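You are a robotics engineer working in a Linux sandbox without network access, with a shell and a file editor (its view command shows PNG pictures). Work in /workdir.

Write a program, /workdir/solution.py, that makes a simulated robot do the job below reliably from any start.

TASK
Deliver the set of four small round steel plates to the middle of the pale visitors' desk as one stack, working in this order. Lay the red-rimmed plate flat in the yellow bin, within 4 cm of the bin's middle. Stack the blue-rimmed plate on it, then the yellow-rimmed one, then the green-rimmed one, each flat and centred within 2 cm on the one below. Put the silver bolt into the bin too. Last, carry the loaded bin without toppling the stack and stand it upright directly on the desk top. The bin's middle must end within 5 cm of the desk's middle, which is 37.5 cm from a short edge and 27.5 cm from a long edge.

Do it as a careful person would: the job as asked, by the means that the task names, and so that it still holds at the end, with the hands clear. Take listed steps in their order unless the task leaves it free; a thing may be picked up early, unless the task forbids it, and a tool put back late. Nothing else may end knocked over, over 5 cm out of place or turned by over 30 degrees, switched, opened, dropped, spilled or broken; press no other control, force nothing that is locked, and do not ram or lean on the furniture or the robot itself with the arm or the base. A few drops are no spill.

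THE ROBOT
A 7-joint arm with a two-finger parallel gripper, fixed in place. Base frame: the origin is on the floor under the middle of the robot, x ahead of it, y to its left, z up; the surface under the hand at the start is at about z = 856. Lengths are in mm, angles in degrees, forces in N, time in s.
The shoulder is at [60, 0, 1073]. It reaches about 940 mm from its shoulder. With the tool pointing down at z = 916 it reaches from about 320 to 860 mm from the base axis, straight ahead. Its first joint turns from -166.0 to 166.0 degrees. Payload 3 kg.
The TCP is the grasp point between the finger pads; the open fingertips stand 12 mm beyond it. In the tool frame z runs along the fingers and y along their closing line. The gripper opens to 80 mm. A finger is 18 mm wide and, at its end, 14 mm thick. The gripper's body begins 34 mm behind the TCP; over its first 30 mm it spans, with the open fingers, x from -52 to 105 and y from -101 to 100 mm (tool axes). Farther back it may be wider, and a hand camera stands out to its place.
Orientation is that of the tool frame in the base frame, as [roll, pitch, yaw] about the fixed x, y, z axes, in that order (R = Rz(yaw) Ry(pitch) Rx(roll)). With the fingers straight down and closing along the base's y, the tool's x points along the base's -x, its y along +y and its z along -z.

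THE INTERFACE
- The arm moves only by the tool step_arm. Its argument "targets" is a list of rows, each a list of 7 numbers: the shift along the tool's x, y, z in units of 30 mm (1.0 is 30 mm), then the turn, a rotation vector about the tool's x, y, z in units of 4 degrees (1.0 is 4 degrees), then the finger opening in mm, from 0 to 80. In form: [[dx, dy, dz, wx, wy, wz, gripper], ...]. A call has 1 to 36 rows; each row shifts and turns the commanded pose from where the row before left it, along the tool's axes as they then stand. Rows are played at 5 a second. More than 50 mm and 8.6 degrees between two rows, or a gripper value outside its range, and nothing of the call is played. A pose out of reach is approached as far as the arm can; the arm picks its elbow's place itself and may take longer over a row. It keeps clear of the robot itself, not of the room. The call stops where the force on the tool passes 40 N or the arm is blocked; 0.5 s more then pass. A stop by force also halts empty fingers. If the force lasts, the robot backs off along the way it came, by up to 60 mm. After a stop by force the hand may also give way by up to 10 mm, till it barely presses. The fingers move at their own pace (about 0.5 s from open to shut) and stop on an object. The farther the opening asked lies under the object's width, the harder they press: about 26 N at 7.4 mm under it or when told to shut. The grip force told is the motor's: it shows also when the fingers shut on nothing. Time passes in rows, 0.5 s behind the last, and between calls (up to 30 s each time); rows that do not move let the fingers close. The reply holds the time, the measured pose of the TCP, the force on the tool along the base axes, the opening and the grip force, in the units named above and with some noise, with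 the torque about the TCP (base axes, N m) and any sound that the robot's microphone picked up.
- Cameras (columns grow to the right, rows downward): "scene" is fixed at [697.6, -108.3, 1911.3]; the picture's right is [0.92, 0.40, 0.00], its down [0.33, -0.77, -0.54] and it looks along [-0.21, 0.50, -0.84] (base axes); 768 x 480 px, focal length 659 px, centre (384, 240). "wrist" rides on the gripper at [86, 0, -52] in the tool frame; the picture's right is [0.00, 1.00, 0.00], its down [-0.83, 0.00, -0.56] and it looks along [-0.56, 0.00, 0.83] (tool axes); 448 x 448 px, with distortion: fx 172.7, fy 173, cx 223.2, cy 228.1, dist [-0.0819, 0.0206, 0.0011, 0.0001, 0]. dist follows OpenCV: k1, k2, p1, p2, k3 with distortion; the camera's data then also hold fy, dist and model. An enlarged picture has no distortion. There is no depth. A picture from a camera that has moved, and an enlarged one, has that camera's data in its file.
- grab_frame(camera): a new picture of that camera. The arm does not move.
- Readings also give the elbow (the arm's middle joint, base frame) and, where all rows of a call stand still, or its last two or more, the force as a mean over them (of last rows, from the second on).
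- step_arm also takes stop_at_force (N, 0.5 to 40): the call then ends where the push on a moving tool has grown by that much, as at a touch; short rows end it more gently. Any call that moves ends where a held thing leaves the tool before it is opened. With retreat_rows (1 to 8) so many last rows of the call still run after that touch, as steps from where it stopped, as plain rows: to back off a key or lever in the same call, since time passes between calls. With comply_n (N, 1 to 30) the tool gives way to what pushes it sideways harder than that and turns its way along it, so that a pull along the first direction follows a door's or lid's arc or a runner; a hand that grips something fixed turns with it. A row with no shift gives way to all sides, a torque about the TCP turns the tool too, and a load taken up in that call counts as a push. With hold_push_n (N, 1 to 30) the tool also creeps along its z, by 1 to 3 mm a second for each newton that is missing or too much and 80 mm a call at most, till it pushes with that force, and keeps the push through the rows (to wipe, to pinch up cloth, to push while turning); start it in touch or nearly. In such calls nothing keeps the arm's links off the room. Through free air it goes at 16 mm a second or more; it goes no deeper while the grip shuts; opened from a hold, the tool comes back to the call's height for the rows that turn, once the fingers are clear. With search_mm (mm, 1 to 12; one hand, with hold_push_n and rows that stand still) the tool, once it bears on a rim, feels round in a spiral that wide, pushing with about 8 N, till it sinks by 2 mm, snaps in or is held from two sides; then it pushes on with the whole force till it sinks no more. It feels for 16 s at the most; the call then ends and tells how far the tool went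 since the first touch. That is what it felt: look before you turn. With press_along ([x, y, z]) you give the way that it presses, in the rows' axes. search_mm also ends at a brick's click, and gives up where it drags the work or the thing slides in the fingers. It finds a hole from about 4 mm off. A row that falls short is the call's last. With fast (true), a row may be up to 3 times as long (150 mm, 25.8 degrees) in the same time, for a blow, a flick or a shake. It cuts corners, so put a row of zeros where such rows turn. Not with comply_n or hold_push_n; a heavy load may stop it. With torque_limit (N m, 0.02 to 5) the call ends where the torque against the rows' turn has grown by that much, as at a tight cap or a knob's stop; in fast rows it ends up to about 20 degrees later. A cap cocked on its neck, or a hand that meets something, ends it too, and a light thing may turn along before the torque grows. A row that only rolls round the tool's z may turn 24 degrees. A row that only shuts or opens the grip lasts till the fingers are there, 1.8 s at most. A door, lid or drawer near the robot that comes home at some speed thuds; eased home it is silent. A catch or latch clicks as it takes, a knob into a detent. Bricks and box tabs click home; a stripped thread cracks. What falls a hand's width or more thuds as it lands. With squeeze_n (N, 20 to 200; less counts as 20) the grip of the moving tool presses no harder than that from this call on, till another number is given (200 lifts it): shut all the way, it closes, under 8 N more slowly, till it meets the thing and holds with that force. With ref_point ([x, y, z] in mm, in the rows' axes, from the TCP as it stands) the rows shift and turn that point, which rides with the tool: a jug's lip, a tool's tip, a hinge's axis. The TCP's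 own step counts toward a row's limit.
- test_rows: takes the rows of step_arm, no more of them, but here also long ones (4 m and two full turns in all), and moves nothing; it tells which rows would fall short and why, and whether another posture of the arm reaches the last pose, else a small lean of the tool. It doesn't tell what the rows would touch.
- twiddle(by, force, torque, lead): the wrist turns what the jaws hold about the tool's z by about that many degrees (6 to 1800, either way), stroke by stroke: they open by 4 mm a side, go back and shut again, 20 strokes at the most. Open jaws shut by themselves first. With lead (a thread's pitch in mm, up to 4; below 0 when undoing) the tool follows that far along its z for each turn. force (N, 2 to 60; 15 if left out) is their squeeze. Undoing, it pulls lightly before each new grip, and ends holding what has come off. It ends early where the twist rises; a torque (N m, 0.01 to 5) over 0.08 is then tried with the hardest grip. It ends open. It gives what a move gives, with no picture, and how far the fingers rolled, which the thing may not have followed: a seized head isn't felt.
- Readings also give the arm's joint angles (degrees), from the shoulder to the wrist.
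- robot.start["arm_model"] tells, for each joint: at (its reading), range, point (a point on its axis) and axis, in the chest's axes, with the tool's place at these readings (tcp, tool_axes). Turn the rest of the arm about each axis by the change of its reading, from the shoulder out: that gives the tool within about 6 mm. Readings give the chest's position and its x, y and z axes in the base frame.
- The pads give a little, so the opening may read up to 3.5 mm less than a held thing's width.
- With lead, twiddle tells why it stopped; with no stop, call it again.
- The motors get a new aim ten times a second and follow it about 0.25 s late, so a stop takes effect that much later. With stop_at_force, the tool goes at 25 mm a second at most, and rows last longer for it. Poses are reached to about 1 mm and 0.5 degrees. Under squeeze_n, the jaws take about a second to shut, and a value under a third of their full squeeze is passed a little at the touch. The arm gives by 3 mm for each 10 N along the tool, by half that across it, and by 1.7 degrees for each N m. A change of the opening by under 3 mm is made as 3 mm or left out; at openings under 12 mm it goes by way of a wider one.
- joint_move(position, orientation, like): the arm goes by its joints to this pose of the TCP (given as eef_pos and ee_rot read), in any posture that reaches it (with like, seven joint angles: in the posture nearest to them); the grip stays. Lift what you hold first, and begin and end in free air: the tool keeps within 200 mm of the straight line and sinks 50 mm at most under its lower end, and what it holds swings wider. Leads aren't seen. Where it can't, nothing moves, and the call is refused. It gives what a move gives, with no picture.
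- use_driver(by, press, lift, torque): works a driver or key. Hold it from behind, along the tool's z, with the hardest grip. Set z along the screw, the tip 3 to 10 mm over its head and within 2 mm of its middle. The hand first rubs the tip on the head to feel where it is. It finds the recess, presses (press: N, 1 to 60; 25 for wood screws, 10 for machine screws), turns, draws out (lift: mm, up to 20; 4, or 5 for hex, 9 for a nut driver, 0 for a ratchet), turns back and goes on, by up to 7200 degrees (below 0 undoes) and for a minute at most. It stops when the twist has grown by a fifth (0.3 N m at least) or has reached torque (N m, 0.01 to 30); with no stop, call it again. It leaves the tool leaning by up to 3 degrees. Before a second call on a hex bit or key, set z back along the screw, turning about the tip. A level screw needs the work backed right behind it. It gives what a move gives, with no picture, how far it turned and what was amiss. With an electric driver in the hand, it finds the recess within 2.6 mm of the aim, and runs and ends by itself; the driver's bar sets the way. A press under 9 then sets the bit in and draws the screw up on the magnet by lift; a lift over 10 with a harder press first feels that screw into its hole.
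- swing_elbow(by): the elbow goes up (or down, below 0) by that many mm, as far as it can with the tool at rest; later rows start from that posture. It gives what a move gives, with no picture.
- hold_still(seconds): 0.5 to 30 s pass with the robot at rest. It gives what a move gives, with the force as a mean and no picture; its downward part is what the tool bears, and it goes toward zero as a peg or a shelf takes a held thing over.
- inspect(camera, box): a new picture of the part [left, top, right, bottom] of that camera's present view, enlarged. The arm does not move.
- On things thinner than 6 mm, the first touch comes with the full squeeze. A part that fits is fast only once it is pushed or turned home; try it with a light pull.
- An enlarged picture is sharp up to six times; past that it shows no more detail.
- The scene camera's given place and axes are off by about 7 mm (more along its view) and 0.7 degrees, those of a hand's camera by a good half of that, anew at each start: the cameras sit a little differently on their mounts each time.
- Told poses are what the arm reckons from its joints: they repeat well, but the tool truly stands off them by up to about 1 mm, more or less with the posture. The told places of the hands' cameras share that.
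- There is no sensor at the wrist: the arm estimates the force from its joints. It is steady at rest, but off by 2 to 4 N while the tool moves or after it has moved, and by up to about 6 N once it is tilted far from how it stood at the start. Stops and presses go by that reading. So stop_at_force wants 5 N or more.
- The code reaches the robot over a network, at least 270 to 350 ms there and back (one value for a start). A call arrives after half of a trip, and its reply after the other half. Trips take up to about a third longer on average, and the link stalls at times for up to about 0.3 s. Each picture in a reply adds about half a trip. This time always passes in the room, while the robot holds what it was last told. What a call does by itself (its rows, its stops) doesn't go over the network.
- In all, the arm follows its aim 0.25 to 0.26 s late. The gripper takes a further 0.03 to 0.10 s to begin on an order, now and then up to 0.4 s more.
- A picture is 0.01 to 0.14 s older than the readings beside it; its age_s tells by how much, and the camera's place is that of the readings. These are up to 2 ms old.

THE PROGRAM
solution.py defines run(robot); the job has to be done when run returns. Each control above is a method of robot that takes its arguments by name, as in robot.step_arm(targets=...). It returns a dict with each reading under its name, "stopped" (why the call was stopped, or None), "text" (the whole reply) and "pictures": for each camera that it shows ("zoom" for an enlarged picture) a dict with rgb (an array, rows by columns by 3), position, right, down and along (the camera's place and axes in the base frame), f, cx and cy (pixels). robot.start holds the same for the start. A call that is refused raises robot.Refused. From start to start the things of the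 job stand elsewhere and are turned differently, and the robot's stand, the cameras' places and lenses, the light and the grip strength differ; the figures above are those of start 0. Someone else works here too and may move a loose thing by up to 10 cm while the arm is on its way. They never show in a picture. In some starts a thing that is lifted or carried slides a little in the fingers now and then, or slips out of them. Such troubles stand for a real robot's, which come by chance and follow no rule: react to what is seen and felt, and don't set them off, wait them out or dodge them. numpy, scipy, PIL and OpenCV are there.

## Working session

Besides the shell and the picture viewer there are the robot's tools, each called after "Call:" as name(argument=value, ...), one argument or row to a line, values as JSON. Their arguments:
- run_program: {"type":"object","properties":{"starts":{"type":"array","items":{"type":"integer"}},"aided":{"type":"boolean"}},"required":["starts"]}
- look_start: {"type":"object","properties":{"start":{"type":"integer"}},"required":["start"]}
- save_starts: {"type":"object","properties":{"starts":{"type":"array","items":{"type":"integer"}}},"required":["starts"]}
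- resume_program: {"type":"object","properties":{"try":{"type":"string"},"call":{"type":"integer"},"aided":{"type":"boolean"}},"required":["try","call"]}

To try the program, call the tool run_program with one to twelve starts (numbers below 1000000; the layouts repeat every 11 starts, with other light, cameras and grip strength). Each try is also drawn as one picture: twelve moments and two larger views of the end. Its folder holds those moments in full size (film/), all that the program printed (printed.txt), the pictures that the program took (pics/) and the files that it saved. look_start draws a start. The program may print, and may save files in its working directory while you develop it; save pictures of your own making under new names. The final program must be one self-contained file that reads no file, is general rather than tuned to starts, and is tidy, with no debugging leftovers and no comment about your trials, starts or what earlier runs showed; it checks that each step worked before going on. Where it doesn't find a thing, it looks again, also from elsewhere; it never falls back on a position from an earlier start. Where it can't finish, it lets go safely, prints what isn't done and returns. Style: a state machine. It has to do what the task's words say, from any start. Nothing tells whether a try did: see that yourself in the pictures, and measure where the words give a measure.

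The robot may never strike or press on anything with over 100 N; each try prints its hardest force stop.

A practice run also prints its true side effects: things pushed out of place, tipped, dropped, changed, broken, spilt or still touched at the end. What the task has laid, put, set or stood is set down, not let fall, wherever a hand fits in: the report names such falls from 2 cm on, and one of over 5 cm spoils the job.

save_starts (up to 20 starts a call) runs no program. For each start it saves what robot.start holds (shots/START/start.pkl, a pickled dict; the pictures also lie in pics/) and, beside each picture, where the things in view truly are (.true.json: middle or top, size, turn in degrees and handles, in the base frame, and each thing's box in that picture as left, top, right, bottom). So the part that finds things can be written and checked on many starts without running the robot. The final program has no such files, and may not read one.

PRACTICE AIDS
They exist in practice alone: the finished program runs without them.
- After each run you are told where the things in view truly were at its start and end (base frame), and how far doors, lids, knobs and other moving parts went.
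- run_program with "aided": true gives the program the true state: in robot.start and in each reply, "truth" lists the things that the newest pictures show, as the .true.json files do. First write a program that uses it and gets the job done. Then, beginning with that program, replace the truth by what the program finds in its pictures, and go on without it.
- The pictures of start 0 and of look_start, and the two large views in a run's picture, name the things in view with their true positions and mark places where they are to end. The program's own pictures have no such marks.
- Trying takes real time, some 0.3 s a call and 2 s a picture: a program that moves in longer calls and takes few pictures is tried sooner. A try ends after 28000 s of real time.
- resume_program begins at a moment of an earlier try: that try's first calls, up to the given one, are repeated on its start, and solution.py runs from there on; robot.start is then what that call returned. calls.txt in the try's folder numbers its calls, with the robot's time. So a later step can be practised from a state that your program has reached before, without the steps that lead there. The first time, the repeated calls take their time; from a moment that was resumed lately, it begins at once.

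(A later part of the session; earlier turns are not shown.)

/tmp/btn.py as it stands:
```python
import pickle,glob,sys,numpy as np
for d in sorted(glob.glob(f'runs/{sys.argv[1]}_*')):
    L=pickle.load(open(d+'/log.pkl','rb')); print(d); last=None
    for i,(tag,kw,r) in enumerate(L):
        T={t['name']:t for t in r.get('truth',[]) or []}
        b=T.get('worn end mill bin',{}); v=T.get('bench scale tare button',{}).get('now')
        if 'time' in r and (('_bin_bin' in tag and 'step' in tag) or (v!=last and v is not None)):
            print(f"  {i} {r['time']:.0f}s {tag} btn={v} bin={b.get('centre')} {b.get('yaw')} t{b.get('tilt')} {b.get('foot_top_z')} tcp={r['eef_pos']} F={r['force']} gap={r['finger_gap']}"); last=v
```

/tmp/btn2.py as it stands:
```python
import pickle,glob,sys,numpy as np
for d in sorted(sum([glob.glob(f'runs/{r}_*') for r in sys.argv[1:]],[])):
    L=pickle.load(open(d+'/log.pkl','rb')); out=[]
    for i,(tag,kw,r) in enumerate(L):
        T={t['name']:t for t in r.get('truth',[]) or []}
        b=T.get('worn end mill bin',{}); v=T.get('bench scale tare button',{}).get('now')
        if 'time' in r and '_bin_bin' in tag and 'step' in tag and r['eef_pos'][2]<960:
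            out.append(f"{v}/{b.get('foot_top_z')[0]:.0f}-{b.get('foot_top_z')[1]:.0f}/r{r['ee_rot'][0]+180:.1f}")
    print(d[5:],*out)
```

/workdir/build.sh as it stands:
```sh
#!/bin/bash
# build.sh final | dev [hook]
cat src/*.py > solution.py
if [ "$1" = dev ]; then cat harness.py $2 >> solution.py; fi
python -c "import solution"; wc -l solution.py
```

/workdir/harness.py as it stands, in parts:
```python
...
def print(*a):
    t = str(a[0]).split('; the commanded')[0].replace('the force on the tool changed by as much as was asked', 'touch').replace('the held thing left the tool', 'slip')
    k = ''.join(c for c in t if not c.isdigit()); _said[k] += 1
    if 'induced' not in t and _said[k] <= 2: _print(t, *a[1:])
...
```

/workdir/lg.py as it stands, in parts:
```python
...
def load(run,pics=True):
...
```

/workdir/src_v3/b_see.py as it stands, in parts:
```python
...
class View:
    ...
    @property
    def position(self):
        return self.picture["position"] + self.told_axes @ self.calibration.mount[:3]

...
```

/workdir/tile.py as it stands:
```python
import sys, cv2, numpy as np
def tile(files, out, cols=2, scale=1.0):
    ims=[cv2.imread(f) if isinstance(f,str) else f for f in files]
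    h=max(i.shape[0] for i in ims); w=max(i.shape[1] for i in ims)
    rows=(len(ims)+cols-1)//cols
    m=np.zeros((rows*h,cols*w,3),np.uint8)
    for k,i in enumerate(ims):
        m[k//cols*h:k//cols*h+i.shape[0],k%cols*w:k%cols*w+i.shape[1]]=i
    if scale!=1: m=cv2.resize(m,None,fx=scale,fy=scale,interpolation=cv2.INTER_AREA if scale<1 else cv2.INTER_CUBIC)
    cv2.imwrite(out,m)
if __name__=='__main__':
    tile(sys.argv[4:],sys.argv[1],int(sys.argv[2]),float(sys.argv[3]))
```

Call:
run_program(
  starts=[124,125,126,127,128,129,130,131,132,133,134,135],
  aided=true,
)

```text
start 124: the program ran to its end; ended at 61 s after 35 calls; force stops 0; side effects: none; picture: runs/056_start124/film.png
truly, at the start (base frame, mm): stop disc middle [391.0, 353.0, 862.0], turned -22.0 degrees; mill bin top [750.0, 329.0, 879.0], turned -45.0 degrees; stop disc middle [481.0, 589.0, 862.0], turned 117.0 degrees; stop disc middle [498.0, 420.0, 862.0], turned -17.0 degrees; stop disc middle [464.0, 173.0, 862.0], turned -36.0 degrees; bolt middle [605.0, 419.0, 865.0], turned -131.0 degrees; worn end mill bin middle [750.0, 329.0, 910.0], turned -45.0 degrees; visitor counter top [536.0, 519.0, 856.0], turned -64.0 degrees; potted plant middle [323.0, 592.0, 933.0], turned -45.0 degrees
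truly, at the end (base frame, mm): stop disc middle [391.0, 353.0, 862.0], turned -22.0 degrees; mill bin top [759.0, 337.0, 878.0], turned -45.0 degrees; stop disc middle [481.0, 589.0, 862.0], turned 117.0 degrees; stop disc middle [498.0, 420.0, 862.0], turned -17.0 degrees; stop disc middle [464.0, 173.0, 862.0], turned -36.0 degrees; bolt middle [605.0, 419.0, 865.0], turned -131.0 degrees; worn end mill bin middle [759.0, 337.0, 909.0], turned -45.0 degrees; visitor counter top [536.0, 519.0, 856.0], turned -64.0 degrees; bench scale middle [737.0, 316.0, 865.0], turned -45.0 degrees; bench scale tare button middle [715.0, 217.0, 875.0], slid to -0.0 (shut 0.0, open 2.0)
truly, parts that move: bench scale tare button slides from 0 (shut) to 2 (open) mm: 0.2 at the start, -0 to 0.2 on the way, -0 at the end
Not done: the red-rimmed plate isn't stacked; the blue-rimmed plate isn't stacked; the yellow-rimmed plate isn't stacked; the green-rimmed plate isn't stacked; the bolt isn't in the bin; the bin doesn't stand at the desk's middle
60 s

start 125: the program ran to its end; ended at 60 s after 35 calls; force stops 0; side effects: none; picture: runs/056_start125/film.png
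truly, at the start (base frame, mm): stop disc middle [535.0, 456.0, 862.0], turned -110.0 degrees; mill bin top [669.0, 294.0, 879.0], turned -45.0 degrees; stop disc middle [470.0, 333.0, 862.0], turned 100.0 degrees; stop disc middle [351.0, 348.0, 862.0], turned 3.0 degrees; stop disc middle [470.0, 172.0, 862.0], turned -94.0 degrees; bolt middle [684.0, 489.0, 865.0], turned 77.0 degrees; worn end mill bin middle [669.0, 295.0, 910.0], turned -45.0 degrees; visitor counter top [501.0, 484.0, 856.0], turned -64.0 degrees; potted plant middle [242.0, 556.0, 933.0], turned -45.0 degrees; bowl of dried flowers middle [286.0, 694.0, 911.0], turned -45.0 degrees
truly, at the end (base frame, mm): stop disc middle [535.0, 456.0, 862.0], turned -110.0 degrees; mill bin top [678.0, 304.0, 878.0], turned -45.0 degrees; stop disc middle [470.0, 333.0, 862.0], turned 100.0 degrees; stop disc middle [351.0, 348.0, 862.0], turned 3.0 degrees; stop disc middle [470.0, 172.0, 862.0], turned -94.0 degrees; bolt middle [684.0, 489.0, 865.0], turned 77.0 degrees; worn end mill bin middle [678.0, 304.0, 909.0], turned -45.0 degrees; visitor counter top [501.0, 484.0, 856.0], turned -64.0 degrees; bench scale middle [656.0, 281.0, 865.0], turned -45.0 degrees; bench scale tare button middle [634.0, 182.0, 875.0], slid to -0.0 (shut 0.0, open 2.0)
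truly, parts that move: bench scale tare button slides from 0 (shut) to 2 (open) mm: 0.2 at the start, -0 to 0.2 on the way, -0 at the end
Not done: the red-rimmed plate isn't stacked; the blue-rimmed plate isn't stacked; the yellow-rimmed plate isn't stacked; the green-rimmed plate isn't stacked; the bolt isn't in the bin; the bin doesn't stand at the desk's middle
59 s

start 126: the program ran to its end; ended at 63 s after 35 calls; force stops 0; side effects: none; picture: runs/056_start126/film.png
truly, at the start (base frame, mm): stop disc middle [404.0, 520.0, 862.0], turned -50.0 degrees; mill bin top [669.0, 269.0, 879.0], turned -45.0 degrees; stop disc middle [427.0, 340.0, 862.0], turned -24.0 degrees; stop disc middle [470.0, 196.0, 862.0], turned 34.0 degrees; stop disc middle [447.0, 30.0, 862.0], turned 128.0 degrees; bolt middle [561.0, 545.0, 865.0], turned -177.0 degrees; worn end mill bin middle [669.0, 269.0, 910.0], turned -45.0 degrees; visitor counter top [501.0, 413.0, 856.0], turned -64.0 degrees; bench scale tare button middle [634.0, 157.0, 875.0], slid to 0.2 (shut 0.0, open 2.0)
truly, at the end (base frame, mm): stop disc middle [404.0, 520.0, 862.0], turned -50.0 degrees; mill bin top [678.0, 277.0, 878.0], turned -45.0 degrees; stop disc middle [427.0, 340.0, 862.0], turned -24.0 degrees; stop disc middle [470.0, 196.0, 862.0], turned 34.0 degrees; stop disc middle [447.0, 30.0, 862.0], turned 128.0 degrees; bolt middle [561.0, 545.0, 865.0], turned -177.0 degrees; worn end mill bin middle [678.0, 277.0, 909.0], turned -45.0 degrees; visitor counter top [501.0, 413.0, 856.0], turned -64.0 degrees; bench scale middle [656.0, 256.0, 865.0], turned -45.0 degrees; bench scale tare button middle [634.0, 157.0, 875.0], slid to -0.0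 (shut 0.0, open 2.0)
truly, parts that move: bench scale tare button slides from 0 (shut) to 2 (open) mm: 0.2 at the start, -0 to 0.2 on the way, -0 at the end
Not done: the red-rimmed plate isn't stacked; the blue-rimmed plate isn't stacked; the yellow-rimmed plate isn't stacked; the green-rimmed plate isn't stacked; the bolt isn't in the bin; the bin doesn't stand at the desk's middle
62 s

start 127: the program ran to its end; ended at 63 s after 35 calls; force stops 0; side effects: none; picture: runs/056_start127/film.png
truly, at the start (base frame, mm): stop disc middle [270.0, 317.0, 862.0], turned -131.0 degrees; mill bin top [631.0, 256.0, 879.0], turned -45.0 degrees; stop disc middle [404.0, 612.0, 862.0], turned -63.0 degrees; stop disc middle [423.0, 91.0, 862.0], turned -69.0 degrees; stop disc middle [387.0, 289.0, 862.0], turned -44.0 degrees; bolt middle [692.0, 531.0, 865.0], turned -115.0 degrees; worn end mill bin middle [631.0, 257.0, 910.0], turned -45.0 degrees; visitor counter top [466.0, 448.0, 856.0], turned -64.0 degrees; potted plant middle [204.0, 518.0, 933.0], turned -45.0 degrees; bowl of dried flowers middle [248.0, 656.0, 911.0], turned -45.0 degrees
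truly, at the end (base frame, mm): mill bin top [641.0, 266.0, 878.0], turned -44.0 degrees; stop disc middle [404.0, 612.0, 862.0], turned -63.0 degrees; stop disc middle [423.0, 91.0, 862.0], turned -69.0 degrees; stop disc middle [387.0, 289.0, 862.0], turned -44.0 degrees; bolt middle [692.0, 531.0, 865.0], turned -115.0 degrees; worn end mill bin middle [641.0, 266.0, 909.0], turned -44.0 degrees; visitor counter top [466.0, 448.0, 856.0], turned -64.0 degrees; bench scale middle [618.0, 243.0, 865.0], turned -45.0 degrees; bench scale tare button middle [596.0, 144.0, 875.0], slid to -0.0 (shut 0.0, open 2.0)
truly, parts that move: bench scale tare button slides from 0 (shut) to 2 (open) mm: 0.2 at the start, -0 to 0.2 on the way, -0 at the end
Not done: the red-rimmed plate isn't stacked; the blue-rimmed plate isn't stacked; the yellow-rimmed plate isn't stacked; the green-rimmed plate isn't stacked; the bolt isn't in the bin; the bin doesn't stand at the desk's middle
62 s

start 128: the program ran to its end; ended at 74 s after 45 calls; force stops 0; side effects: none; picture: runs/056_start128/film.png
truly, at the start (base frame, mm): stop disc middle [411.0, 418.0, 862.0], turned 141.0 degrees; mill bin top [659.0, 284.0, 879.0], turned -45.0 degrees; stop disc middle [501.0, 534.0, 862.0], turned 56.0 degrees; stop disc middle [414.0, 266.0, 862.0], turned 27.0 degrees; stop disc middle [484.0, 181.0, 862.0], turned -127.0 degrees; bolt middle [484.0, 403.0, 865.0], turned -141.0 degrees; worn end mill bin middle [659.0, 285.0, 910.0], turned -45.0 degrees; visitor counter top [501.0, 484.0, 856.0], turned -64.0 degrees; bench scale tare button middle [624.0, 172.0, 875.0], slid to 0.2 (shut 0.0, open 2.0); bench scale middle [646.0, 272.0, 865.0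], turned -45.0 degrees
truly, at the end (base frame, mm): stop disc middle [411.0, 418.0, 862.0], turned 141.0 degrees; mill bin top [668.0, 293.0, 878.0], turned -45.0 degrees; stop disc middle [501.0, 534.0, 862.0], turned 56.0 degrees; stop disc middle [414.0, 266.0, 862.0], turned 27.0 degrees; stop disc middle [484.0, 181.0, 862.0], turned -127.0 degrees; bolt middle [484.0, 403.0, 865.0], turned -141.0 degrees; worn end mill bin middle [668.0, 293.0, 909.0], turned -45.0 degrees; visitor counter top [501.0, 484.0, 856.0], turned -64.0 degrees; bench scale middle [646.0, 272.0, 865.0], turned -45.0 degrees; bench scale tare button middle [624.0, 172.0, 875.0], slid to -0.0 (shut 0.0, open 2.0)
truly, parts that move: bench scale tare button slides from 0 (shut) to 2 (open) mm: 0.2 at the start, -0 to 0.4 on the way, -0 at the end
Not done: the red-rimmed plate isn't stacked; the blue-rimmed plate isn't stacked; the yellow-rimmed plate isn't stacked; the green-rimmed plate isn't stacked; the bolt isn't in the bin; the bin doesn't stand at the desk's middle
73 s

start 129: the program ran to its end; ended at 58 s after 35 calls; force stops 0; side effects: none; picture: runs/056_start129/film.png
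truly, at the start (base frame, mm): stop disc middle [515.0, 320.0, 862.0], turned -85.0 degrees; mill bin top [756.0, 253.0, 879.0], turned -45.0 degrees; stop disc middle [611.0, 561.0, 862.0], turned -145.0 degrees; stop disc middle [401.0, 248.0, 862.0], turned -24.0 degrees; stop disc middle [580.0, 172.0, 862.0], turned -78.0 degrees; bolt middle [707.0, 567.0, 865.0], turned 153.0 degrees; worn end mill bin middle [756.0, 253.0, 910.0], turned -45.0 degrees; visitor counter top [536.0, 448.0, 856.0], turned -64.0 degrees; potted plant middle [329.0, 516.0, 933.0], turned -45.0 degrees; bowl of dried flowers middle [372.0, 653.0, 911.0], turned -45.0 degrees
truly, at the end (base frame, mm): stop disc middle [515.0, 320.0, 862.0], turned -85.0 degrees; mill bin top [767.0, 262.0, 878.0], turned -44.0 degrees; stop disc middle [611.0, 561.0, 862.0], turned -145.0 degrees; stop disc middle [401.0, 248.0, 862.0], turned -24.0 degrees; stop disc middle [580.0, 172.0, 862.0], turned -78.0 degrees; bolt middle [707.0, 567.0, 865.0], turned 153.0 degrees; worn end mill bin middle [767.0, 262.0, 909.0], turned -44.0 degrees; visitor counter top [536.0, 448.0, 856.0], turned -64.0 degrees; bench scale middle [743.0, 240.0, 865.0], turned -45.0 degrees; bench scale tare button middle [721.0, 140.0, 875.0], slid to -0.0 (shut 0.0, open 2.0)
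truly, parts that move: bench scale tare button slides from 0 (shut) to 2 (open) mm: 0.2 at the start, -0 to 0.2 on the way, -0 at the end
Not done: the red-rimmed plate isn't stacked; the blue-rimmed plate isn't stacked; the yellow-rimmed plate isn't stacked; the green-rimmed plate isn't stacked; the bolt isn't in the bin; the bin doesn't stand at the desk's middle
56 s

start 130: the program ran to its end; ended at 58 s after 35 calls; force stops 0; side effects: none; picture: runs/056_start130/film.png
truly, at the start (base frame, mm): stop disc middle [582.0, 564.0, 862.0], turned -107.0 degrees; mill bin top [728.0, 352.0, 879.0], turned -45.0 degrees; stop disc middle [436.0, 518.0, 862.0], turned 132.0 degrees; stop disc middle [420.0, 222.0, 862.0], turned -63.0 degrees; stop disc middle [396.0, 338.0, 862.0], turned 72.0 degrees; bolt middle [514.0, 616.0, 865.0], turned 105.0 degrees; worn end mill bin middle [728.0, 352.0, 910.0], turned -45.0 degrees; visitor counter top [501.0, 554.0, 856.0], turned -64.0 degrees; potted plant middle [301.0, 614.0, 933.0], turned -45.0 degrees
truly, at the end (base frame, mm): stop disc middle [582.0, 564.0, 862.0], turned -107.0 degrees; mill bin top [738.0, 360.0, 878.0], turned -45.0 degrees; stop disc middle [436.0, 518.0, 862.0], turned 132.0 degrees; stop disc middle [420.0, 222.0, 862.0], turned -63.0 degrees; stop disc middle [396.0, 338.0, 862.0], turned 72.0 degrees; bolt middle [514.0, 616.0, 865.0], turned 105.0 degrees; worn end mill bin middle [738.0, 360.0, 909.0], turned -45.0 degrees; visitor counter top [501.0, 554.0, 856.0], turned -64.0 degrees; bench scale middle [715.0, 339.0, 865.0], turned -45.0 degrees; bench scale tare button middle [693.0, 239.0, 875.0], slid to -0.0 (shut 0.0, open 2.0)
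truly, parts that move: bench scale tare button slides from 0 (shut) to 2 (open) mm: 0.2 at the start, -0 to 0.2 on the way, -0 at the end
Not done: the red-rimmed plate isn't stacked; the blue-rimmed plate isn't stacked; the yellow-rimmed plate isn't stacked; the green-rimmed plate isn't stacked; the bolt isn't in the bin; the bin doesn't stand at the desk's middle
57 s

start 131: the program ran to its end; ended at 73 s after 45 calls; force stops 0; side effects: none; picture: runs/056_start131/film.png
truly, at the start (base frame, mm): stop disc middle [356.0, 632.0, 862.0], turned 59.0 degrees; mill bin top [672.0, 337.0, 879.0], turned -45.0 degrees; stop disc middle [479.0, 391.0, 862.0], turned -97.0 degrees; stop disc middle [407.0, 175.0, 862.0], turned 128.0 degrees; stop disc middle [509.0, 198.0, 862.0], turned -51.0 degrees; bolt middle [417.0, 525.0, 865.0], turned 79.0 degrees; worn end mill bin middle [672.0, 337.0, 910.0], turned -45.0 degrees; visitor counter top [501.0, 484.0, 856.0], turned -64.0 degrees; potted plant middle [245.0, 600.0, 933.0], turned -45.0 degrees; bowl of dried flowers middle [289.0, 737.0, 911.0], turned -45.0 degrees
truly, at the end (base frame, mm): stop disc middle [356.0, 632.0, 862.0], turned 59.0 degrees; mill bin top [679.0, 343.0, 878.0], turned -45.0 degrees; stop disc middle [479.0, 391.0, 862.0], turned -97.0 degrees; stop disc middle [407.0, 175.0, 862.0], turned 128.0 degrees; stop disc middle [509.0, 198.0, 862.0], turned -51.0 degrees; bolt middle [417.0, 525.0, 865.0], turned 79.0 degrees; worn end mill bin middle [679.0, 343.0, 909.0], turned -45.0 degrees; visitor counter top [501.0, 484.0, 856.0], turned -64.0 degrees; bench scale middle [659.0, 324.0, 865.0], turned -45.0 degrees; bench scale tare button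 middle [637.0, 224.0, 875.0], slid to -0.0 (shut 0.0, open 2.0)
truly, parts that move: bench scale tare button slides from 0 (shut) to 2 (open) mm: 0.2 at the start, -0 to 0.4 on the way, -0 at the end
Not done: the red-rimmed plate isn't stacked; the blue-rimmed plate isn't stacked; the yellow-rimmed plate isn't stacked; the green-rimmed plate isn't stacked; the bolt isn't in the bin; the bin doesn't stand at the desk's middle
72 s

start 132: the program ran to its end; ended at 60 s after 35 calls; force stops 0; side effects: none; picture: runs/056_start132/film.png
truly, at the start (base frame, mm): stop disc middle [349.0, 530.0, 862.0], turned -151.0 degrees; mill bin top [709.0, 371.0, 879.0], turned -45.0 degrees; stop disc middle [515.0, 582.0, 862.0], turned -4.0 degrees; stop disc middle [413.0, 246.0, 862.0], turned -5.0 degrees; stop disc middle [496.0, 282.0, 862.0], turned 147.0 degrees; bolt middle [431.0, 438.0, 865.0], turned 142.0 degrees; worn end mill bin middle [709.0, 371.0, 910.0], turned -45.0 degrees; visitor counter top [537.0, 519.0, 856.0], turned -64.0 degrees
truly, at the end (base frame, mm): mill bin top [719.0, 380.0, 878.0], turned -45.0 degrees; stop disc middle [515.0, 582.0, 862.0], turned -4.0 degrees; stop disc middle [413.0, 246.0, 862.0], turned -5.0 degrees; stop disc middle [496.0, 282.0, 862.0], turned 147.0 degrees; bolt middle [431.0, 438.0, 865.0], turned 142.0 degrees; worn end mill bin middle [719.0, 380.0, 909.0], turned -45.0 degrees; visitor counter top [537.0, 519.0, 856.0], turned -64.0 degrees; bench scale middle [696.0, 358.0, 865.0], turned -45.0 degrees; bench scale tare button middle [674.0, 258.0, 875.0], slid to -0.0 (shut 0.0, open 2.0)
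truly, parts that move: bench scale tare button slides from 0 (shut) to 2 (open) mm: 0.2 at the start, -0 to 0.2 on the way, -0 at the end
Not done: the red-rimmed plate isn't stacked; the blue-rimmed plate isn't stacked; the yellow-rimmed plate isn't stacked; the green-rimmed plate isn't stacked; the bolt isn't in the bin; the bin doesn't stand at the desk's middle
58 s

start 133: the program ran to its end; ended at 63 s after 36 calls; force stops 0; side effects: none; picture: runs/056_start133/film.png
truly, at the start (base frame, mm): stop disc middle [292.0, 520.0, 862.0], turned 52.0 degrees; mill bin top [668.0, 340.0, 879.0], turned -45.0 degrees; stop disc middle [553.0, 415.0, 862.0], turned 119.0 degrees; stop disc middle [370.0, 226.0, 862.0], turned -158.0 degrees; stop disc middle [453.0, 97.0, 862.0], turned 23.0 degrees; bolt middle [693.0, 614.0, 865.0], turned -89.0 degrees; worn end mill bin middle [668.0, 341.0, 910.0], turned -45.0 degrees; visitor counter top [501.0, 484.0, 856.0], turned -64.0 degrees
truly, at the end (base frame, mm): stop disc middle [292.0, 520.0, 862.0], turned 52.0 degrees; mill bin top [677.0, 347.0, 878.0], turned -45.0 degrees; stop disc middle [553.0, 415.0, 862.0], turned 119.0 degrees; stop disc middle [370.0, 226.0, 862.0], turned -158.0 degrees; stop disc middle [453.0, 97.0, 862.0], turned 23.0 degrees; bolt middle [693.0, 614.0, 865.0], turned -89.0 degrees; worn end mill bin middle [677.0, 347.0, 909.0], turned -45.0 degrees; visitor counter top [501.0, 484.0, 856.0], turned -64.0 degrees; bench scale middle [655.0, 328.0, 865.0], turned -45.0 degrees; bench scale tare button middle [633.0, 228.0, 875.0], slid to -0.0 (shut 0.0, open 2.0)
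truly, parts that move: bench scale tare button slides from 0 (shut) to 2 (open) mm: 0.2 at the start, -0 to 0.2 on the way, -0 at the end
Not done: the red-rimmed plate isn't stacked; the blue-rimmed plate isn't stacked; the yellow-rimmed plate isn't stacked; the green-rimmed plate isn't stacked; the bolt isn't in the bin; the bin doesn't stand at the desk's middle
62 s

start 134: the program ran to its end; ended at 62 s after 35 calls; force stops 0; side effects: none; picture: runs/056_start134/film.png
truly, at the start (base frame, mm): stop disc middle [584.0, 437.0, 862.0], turned -76.0 degrees; mill bin top [723.0, 285.0, 879.0], turned -45.0 degrees; stop disc middle [501.0, 320.0, 862.0], turned -58.0 degrees; stop disc middle [436.0, 175.0, 862.0], turned -40.0 degrees; stop disc middle [402.0, 262.0, 862.0], turned 9.0 degrees; bolt middle [658.0, 529.0, 865.0], turned 106.0 degrees; worn end mill bin middle [724.0, 285.0, 910.0], turned -45.0 degrees; visitor counter top [501.0, 484.0, 856.0], turned -64.0 degrees; potted plant middle [296.0, 548.0, 933.0], turned -45.0 degrees
truly, at the end (base frame, mm): stop disc middle [584.0, 437.0, 862.0], turned -76.0 degrees; mill bin top [733.0, 292.0, 878.0], turned -45.0 degrees; stop disc middle [501.0, 320.0, 862.0], turned -58.0 degrees; stop disc middle [436.0, 175.0, 862.0], turned -40.0 degrees; stop disc middle [402.0, 262.0, 862.0], turned 9.0 degrees; bolt middle [658.0, 529.0, 865.0], turned 106.0 degrees; worn end mill bin middle [733.0, 292.0, 909.0], turned -45.0 degrees; visitor counter top [501.0, 484.0, 856.0], turned -64.0 degrees; bench scale middle [711.0, 272.0, 865.0], turned -45.0 degrees; bench scale tare button middle [689.0, 173.0, 875.0], slid to -0.0 (shut 0.0, open 2.0)
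truly, parts that move: bench scale tare button slides from 0 (shut) to 2 (open) mm: 0.2 at the start, -0 to 0.2 on the way, -0 at the end
Not done: the red-rimmed plate isn't stacked; the blue-rimmed plate isn't stacked; the yellow-rimmed plate isn't stacked; the green-rimmed plate isn't stacked; the bolt isn't in the bin; the bin doesn't stand at the desk's middle
60 s

start 135: the program ran to its end; ended at 60 s after 35 calls; force stops 0; side effects: none; picture: runs/056_start135/film.png
truly, at the start (base frame, mm): stop disc middle [391.0, 353.0, 862.0], turned -22.0 degrees; mill bin top [750.0, 329.0, 879.0], turned -45.0 degrees; stop disc middle [482.0, 589.0, 862.0], turned 117.0 degrees; stop disc middle [499.0, 419.0, 862.0], turned -17.0 degrees; stop disc middle [464.0, 173.0, 862.0], turned -36.0 degrees; bolt middle [605.0, 419.0, 865.0], turned -131.0 degrees; worn end mill bin middle [751.0, 329.0, 910.0], turned -45.0 degrees; visitor counter top [537.0, 519.0, 856.0], turned -64.0 degrees
truly, at the end (base frame, mm): stop disc middle [391.0, 353.0, 862.0], turned -22.0 degrees; mill bin top [759.0, 338.0, 878.0], turned -45.0 degrees; stop disc middle [482.0, 589.0, 862.0], turned 117.0 degrees; stop disc middle [499.0, 419.0, 862.0], turned -17.0 degrees; stop disc middle [464.0, 173.0, 862.0], turned -36.0 degrees; bolt middle [605.0, 419.0, 865.0], turned -131.0 degrees; worn end mill bin middle [759.0, 338.0, 909.0], turned -45.0 degrees; visitor counter top [537.0, 519.0, 856.0], turned -64.0 degrees; bench scale middle [737.0, 316.0, 865.0], turned -45.0 degrees; bench scale tare button middle [716.0, 216.0, 875.0], slid to -0.0 (shut 0.0, open 2.0)
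truly, parts that move: bench scale tare button slides from 0 (shut) to 2 (open) mm: 0.2 at the start, -0 to 0.2 on the way, -0 at the end
Not done: the red-rimmed plate isn't stacked; the blue-rimmed plate isn't stacked; the yellow-rimmed plate isn't stacked; the green-rimmed plate isn't stacked; the bolt isn't in the bin; the bin doesn't stand at the desk's middle
58 s
```

```bash
cd /workdir && python3 /tmp/btn2.py 056; python3 /tmp/btn.py 056 | awk '/^runs/{p=($0~/128|131/)} p' | cut -c1-200; cat > /tmp/last.py <<'E'
import sys,glob,cv2
sys.path.insert(0,'/workdir')
from tile import tile
ims=[]
for d in sorted(sum([glob.glob(f'runs/{r}_*') for r in sys.argv[1:]],[])):
    W=sorted(glob.glob(d+'/pics/*_wrist.png'),key=lambda f:int(f.split('/')[-1].split('_')[0]))
    im=cv2.resize(cv2.rotate(cv2.imread(W[-1])[105:185,130:290],cv2.ROTATE_180),None,fx=1.6,fy=1.6,interpolation=cv2.INTER_CUBIC)
    cv2.putText(im,d[5:],(2,12),0,.45,(255,0,255),1); ims.append(im)
tile(ims,'/tmp/t.png',4,1.0)
E
python3 /tmp/last.py 056
```

```text
056_start124 0.2/874-946/r5.1 -0.0/874-951/r4.9 -0.0/874-954/r4.9 -0.0/874-948/r3.3 -0.0/874-946/r2.8 -0.0/874-944/r3.1
056_start125 0.2/874-946/r5.0 -0.0/874-950/r4.7 -0.0/875-952/r4.8 -0.0/877-949/r3.4 -0.0/875-947/r3.2 -0.0/874-944/r3.2
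056_start126 0.2/874-946/r5.0 -0.0/874-951/r5.0 -0.0/875-954/r4.8 -0.0/877-951/r3.2 -0.0/875-948/r3.3 -0.0/874-944/r3.1
056_start127 0.2/874-946/r5.0 -0.0/874-950/r4.7 -0.0/877-955/r4.8 -0.0/878-950/r3.2 -0.0/876-948/r3.2 -0.0/874-944/r3.2
056_start128 None/874-946/r4.8 None/874-950/r4.5 None/881-959/r5.1 None/881-954/r3.3 None/875-947/r3.0 None/874-944/r3.1
056_start129 0.2/874-946/r5.0 -0.0/874-951/r4.8 -0.0/876-954/r5.0 -0.0/877-951/r3.3 -0.0/875-948/r3.1 -0.0/874-944/r3.1
056_start130 0.2/874-946/r4.9 -0.0/874-951/r4.8 -0.0/874-953/r5.1 -0.0/875-949/r3.0 -0.0/874-947/r3.0 -0.0/874-944/r3.1
056_start131 0.3/874-946/r4.7 -0.0/874-948/r4.4 -0.0/881-957/r5.0 -0.0/880-952/r3.2 -0.0/874-946/r3.3 -0.0/874-944/r3.1
056_start132 0.2/874-946/r5.0 -0.0/874-951/r4.8 -0.0/876-954/r5.0 -0.0/876-950/r3.0 -0.0/875-948/r3.0 -0.0/874-944/r3.0
056_start133 0.2/874-946/r5.0 -0.0/874-951/r4.7 -0.0/875-955/r5.2 -0.0/876-951/r3.3 -0.0/874-947/r2.7 -0.0/874-944/r2.7
056_start134 0.2/874-946/r5.2 -0.0/874-952/r4.9 -0.0/876-954/r5.0 -0.0/877-948/r3.0 -0.0/874-947/r3.2 -0.0/874-944/r3.2
056_start135 0.2/874-946/r4.9 -0.0/874-950/r5.0 -0.0/876-954/r5.0 -0.0/877-950/r3.2 -0.0/874-946/r2.9 -0.0/874-944/r2.9
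runs/056_start128
  0 0s start btn=0.2 bin=[659.0, 285.0, 910.0] -45.0 t1 [874.0, 946.0] tcp=[517.9, 37.3, 1190.1] F=[0.0, 0.0, 0.0] gap=80.1
  18 35s step_arm:grip_bin_bin btn=0.2 bin=[659.0, 285.0, 910.0] -45.0 t1 [874.0, 946.0] tcp=[595.0, 322.5, 1056.3] F=[1.3, -0.7, 1.6] gap=80.1
  19 37s step_arm:grip_bin_bin btn=0.4 bin=[652.0, 255.0, 910.0] -44.0 t1 [874.0, 946.0] tcp=[594.0, 323.6, 999.7] F=[0.1, 1.0, 2.3] gap=20.0
  28 49s step_arm:grip_bin_bin btn=None bin=[652.0, 255.0, 910.0] -44.0 t1 [874.0, 946.0] tcp=[587.1, 292.5, 1055.8] F=[-0.6, -1.2, 1.7] gap=80.1
  29 50s step_arm:grip_bin_bin btn=None bin=[652.0, 255.0, 910.0] -44.0 t1 [874.0, 946.0] tcp=[587.0, 292.5, 999.8] F=[0.1, 0.0, 3.5] gap=19.8
  31 52s step_arm:grip_bin_bin btn=None bin=[652.0, 255.0, 910.0] -44.0 t1 [874.0, 946.0] tcp=[586.4, 292.8, 969.0] F=[-0.5, -1.0, 2.5] gap=19.8
  32 55s step_arm:grip_bin_bin btn=None bin=[652.0, 255.0, 910.0] -44.0 t1 [874.0, 946.0] tcp=[586.9, 292.3, 928.9] F=[-0.2, -0.6, 3.5] gap=19.8
  33 57s step_arm:grip_bin_bin btn=None bin=[653.0, 255.0, 912.0] -44.0 t2 [874.0, 950.0] tcp=[586.9, 292.3, 928.6] F=[0.2, -0.5, 3.5] gap=2.9
  34 58s step_arm:shift_bin_bin btn=None bin=[653.0, 255.0, 920.0] -44.0 t3 [881.0, 959.0] tcp=[586.6, 292.2, 936.1] F=[-0.5, 0.2, 0.8] gap=2.9
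  35 60s step_arm:shift_bin_bin btn=None bin=[669.0, 293.0, 918.0] -45.0 t1 [881.0, 954.0] tcp=[603.1, 330.5, 935.4] F=[-0.5, -1.5, -0.2] gap=2.9
  36 61s step_arm:shift_bin_bin btn=None bin=[668.0, 292.0, 911.0] -45.0 t0 [875.0, 947.0] tcp=[602.8, 330.5, 929.3] F=[-1.2, -0.5, 0.4] gap=2.9
  37 62s step_arm:shift_bin_bin btn=None bin=[668.0, 293.0, 909.0] -45.0 t0 [874.0, 944.0] tcp=[603.0, 331.4, 929.7] F=[-0.5, -0.9, 1.8] gap=19.8
  38 64s step_arm:shift_bin_bin btn=None bin=[668.0, 293.0, 909.0] -45.0 t0 [874.0, 944.0] tcp=[603.2, 329.7, 973.8] F=[-1.2, -0.5, 3.0] gap=19.8
  43 73s step_arm:inspect_bin btn=-0.0 bin=[668.0, 293.0, 909.0] -45.0 t0 [874.0, 944.0] tcp=[616.0, 261.5, 1055.8] F=[-1.3, 1.2, 1.8] gap=79.9
runs/056_start131
  1 2s step_arm:survey_desk btn=0.2 bin=[672.0, 337.0, 910.0] -45.0 t1 [874.0, 946.0] tcp=[417.3, 444.3, 1195.0] F=[1.3, 0.8, -1.2] gap=80.1
  18 35s step_arm:grip_bin_bin btn=0.2 bin=[672.0, 337.0, 910.0] -45.0 t1 [874.0, 946.0] tcp=[608.8, 378.4, 1056.6] F=[0.9, 1.1, 0.2] gap=80.1
  19 36s step_arm:grip_bin_bin btn=0.4 bin=[642.0, 330.0, 910.0] -46.0 t1 [874.0, 946.0] tcp=[608.2, 377.9, 997.6] F=[0.1, 0.8, 0.0] gap=20.0
  21 38s step_arm:inspect_bin btn=0.3 bin=[642.0, 330.0, 910.0] -46.0 t1 [874.0, 946.0] tcp=[608.0, 377.9, 1056.9] F=[0.9, 1.2, 0.3] gap=20.0
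  28 48s step_arm:grip_bin_bin btn=0.3 bin=[642.0, 330.0, 910.0] -46.0 t1 [874.0, 946.0] tcp=[579.5, 372.1, 1055.5] F=[0.8, 0.3, -0.3] gap=80.1
  29 50s step_arm:grip_bin_bin btn=0.3 bin=[642.0, 330.0, 910.0] -46.0 t1 [874.0, 946.0] tcp=[578.1, 372.9, 999.0] F=[-0.2, 1.3, -1.0] gap=20.2
  31 52s step_arm:grip_bin_bin btn=0.3 bin=[642.0, 330.0, 910.0] -46.0 t1 [874.0, 946.0] tcp=[578.5, 372.1, 969.0] F=[1.2, 1.8, 0.4] gap=20.2
  32 55s step_arm:grip_bin_bin btn=0.3 bin=[642.0, 330.0, 910.0] -46.0 t1 [874.0, 946.0] tcp=[580.0, 372.8, 929.4] F=[1.8, 1.0, -0.1] gap=20.2
  33 56s step_arm:grip_bin_bin btn=-0.0 bin=[642.0, 330.0, 911.0] -47.0 t2 [874.0, 948.0] tcp=[579.8, 372.9, 929.2] F=[1.0, 1.2, 0.2] gap=2.9
  34 57s step_arm:shift_bin_bin btn=-0.0 bin=[640.0, 329.0, 919.0] -47.0 t2 [881.0, 957.0] tcp=[578.7, 372.6, 936.1] F=[1.7, 1.3, -2.4] gap=2.9
  35 59s step_arm:shift_bin_bin btn=-0.0 bin=[680.0, 343.0, 916.0] -45.0 t1 [880.0, 952.0] tcp=[616.7, 384.1, 935.5] F=[0.4, -0.4, -1.2] gap=2.9
  36 60s step_arm:shift_bin_bin btn=-0.0 bin=[679.0, 344.0, 910.0] -45.0 t1 [874.0, 946.0] tcp=[616.4, 384.7, 929.6] F=[0.5, 0.6, -1.4] gap=2.9
  37 62s step_arm:shift_bin_bin btn=-0.0 bin=[679.0, 343.0, 909.0] -45.0 t0 [874.0, 944.0] tcp=[616.4, 384.8, 929.8] F=[0.2, 1.1, 0.8] gap=19.8
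  38 63s step_arm:shift_bin_bin btn=-0.0 bin=[679.0, 343.0, 909.0] -45.0 t0 [874.0, 944.0] tcp=[616.0, 384.1, 973.0] F=[-0.1, 1.2, -0.7] gap=19.8
```

View /tmp/t.png

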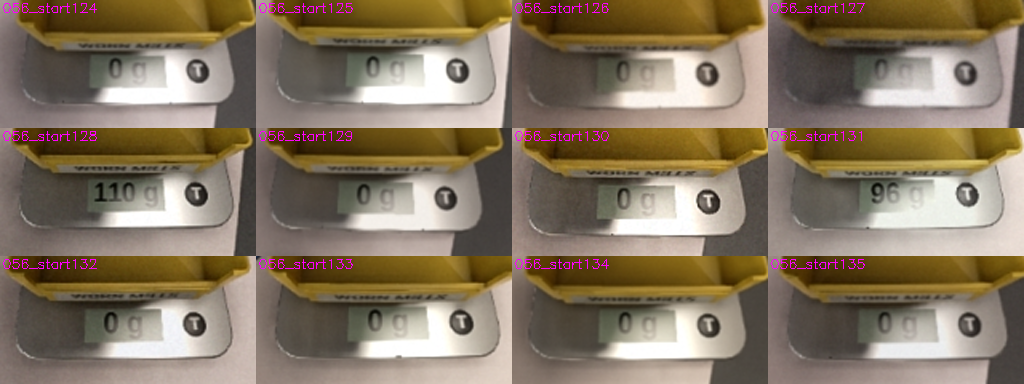

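```bash
cd /workdir && ./build.sh final && python3 - <<'E'
import sys,glob,cv2,json,numpy as np
sys.path.insert(0,'/workdir')
from tile import tile
run='047_start128'
F=sorted(glob.glob(f'runs/{run}/pics/*_zoom.png'),key=lambda f:int(f.split('/')[-1].split('_')[0]))
print(len(F))
# plan view of the bin from each wrist picture that is nearly above it
W=sorted(glob.glob(f'runs/{run}/pics/*_wrist.png'),key=lambda f:int(f.split('/')[-1].split('_')[0]))
c0=np.array([668.,293.,885.]); u=np.array([.7071,.7071,0]); v=np.array([-.7071,.7071,0])
a,b=np.meshgrid(np.arange(-130,110,1.),np.arange(85,-85,-1.))
P=c0+a[...,None]*u+b[...,None]*v
ims=[];last=-99
for f in W:
    c=json.load(open(f[:-3]+'json')); n=int(f.split('/')[-1].split('_')[0])
    p=np.array(c['position'])
    if np.hypot(*(p-c0)[:2])>135 or p[2]<1080 or n-last<22: continue
    R=np.array([c['right'],c['down'],c['along']]); X=(P-p)@R.T
    K=np.array([[c['f'],0,c['cx']],[0,c.get('fy',c['f']),c['cy']],[0,0,1]])
    px,_=cv2.projectPoints(X.reshape(-1,3),np.zeros(3),np.zeros(3),K,np.array(c.get('dist',[0]*5),float))
    o=cv2.remap(cv2.imread(f),px.reshape(*a.shape,2).astype(np.float32),None,cv2.INTER_CUBIC)
    cv2.putText(o,str(n),(2,12),0,.45,(255,0,255),1); ims.append(o); last=n
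print(len(ims)); tile(ims,'/tmp/t.png',7,1.0)
E
```

```text
1490 solution.py
268
29
```

View /tmp/t.png

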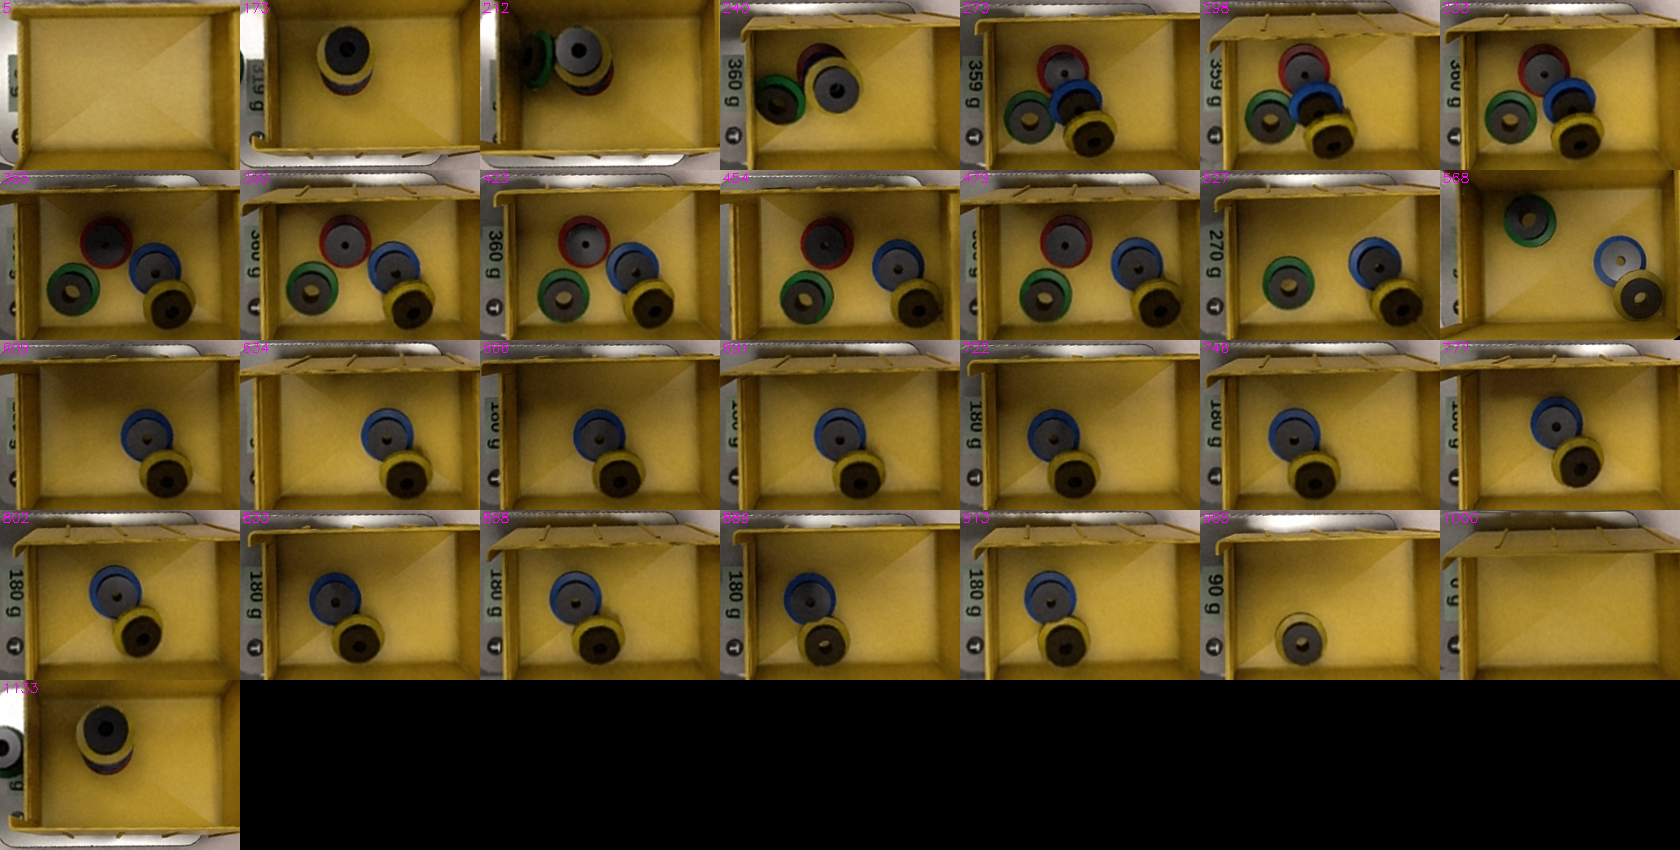

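```bash
cd /workdir && diff final_v3.py solution.py; awk 'length>120' solution.py | wc -l; grep -c -i -E "truth|pickle|HOOK" solution.py
```

```text
157c157,158
< WALL_FLARE = Rotation.from_euler("x", -3, degrees=True).as_matrix()
---
> WALL_FLARE = 3.0
> BIN_TIP = 2.0   # the hand leans so much more as it takes the bin, which lifts the side that rests on the button
1148,1150c1149,1151
<     def wall_grip(self, tray):
<         wall = Thing(tray.at(self.handle), tray.axes @ WALL_FLARE)
<         return grip_pose(replace(PLATE, tips=-12), wall, tray.yaw + 180, 0)
---
>     def wall_grip(self, tray, tip=0.0):
>         axes = tray.axes @ Rotation.from_euler("x", -WALL_FLARE - tip, degrees=True).as_matrix()
>         return grip_pose(replace(PLATE, tips=-12), Thing(tray.at(self.handle), axes), tray.yaw + 180, 0)
1392c1393
<         pose, normal = self.wall_grip(self.tray), self.tray.axes[:, 2]
---
>         pose, normal = self.wall_grip(self.tray, BIN_TIP), self.tray.axes[:, 2]
1407c1408
<             self.arm.move(self.wall_grip(self.tray))
---
>             self.arm.move(self.wall_grip(self.tray, BIN_TIP))
1436,1437c1437,1438
<         lifted, over = (self.wall_grip(Thing(at_height(tray.origin, height), turned(tray.yaw)))
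<                         for tray in (self.tray, place))
---
>         lifted, over = (self.wall_grip(Thing(at_height(tray.origin, height), turned(tray.yaw)), tip)
>                         for tray, tip in ((self.tray, BIN_TIP), (place, 0)))
0
0
```

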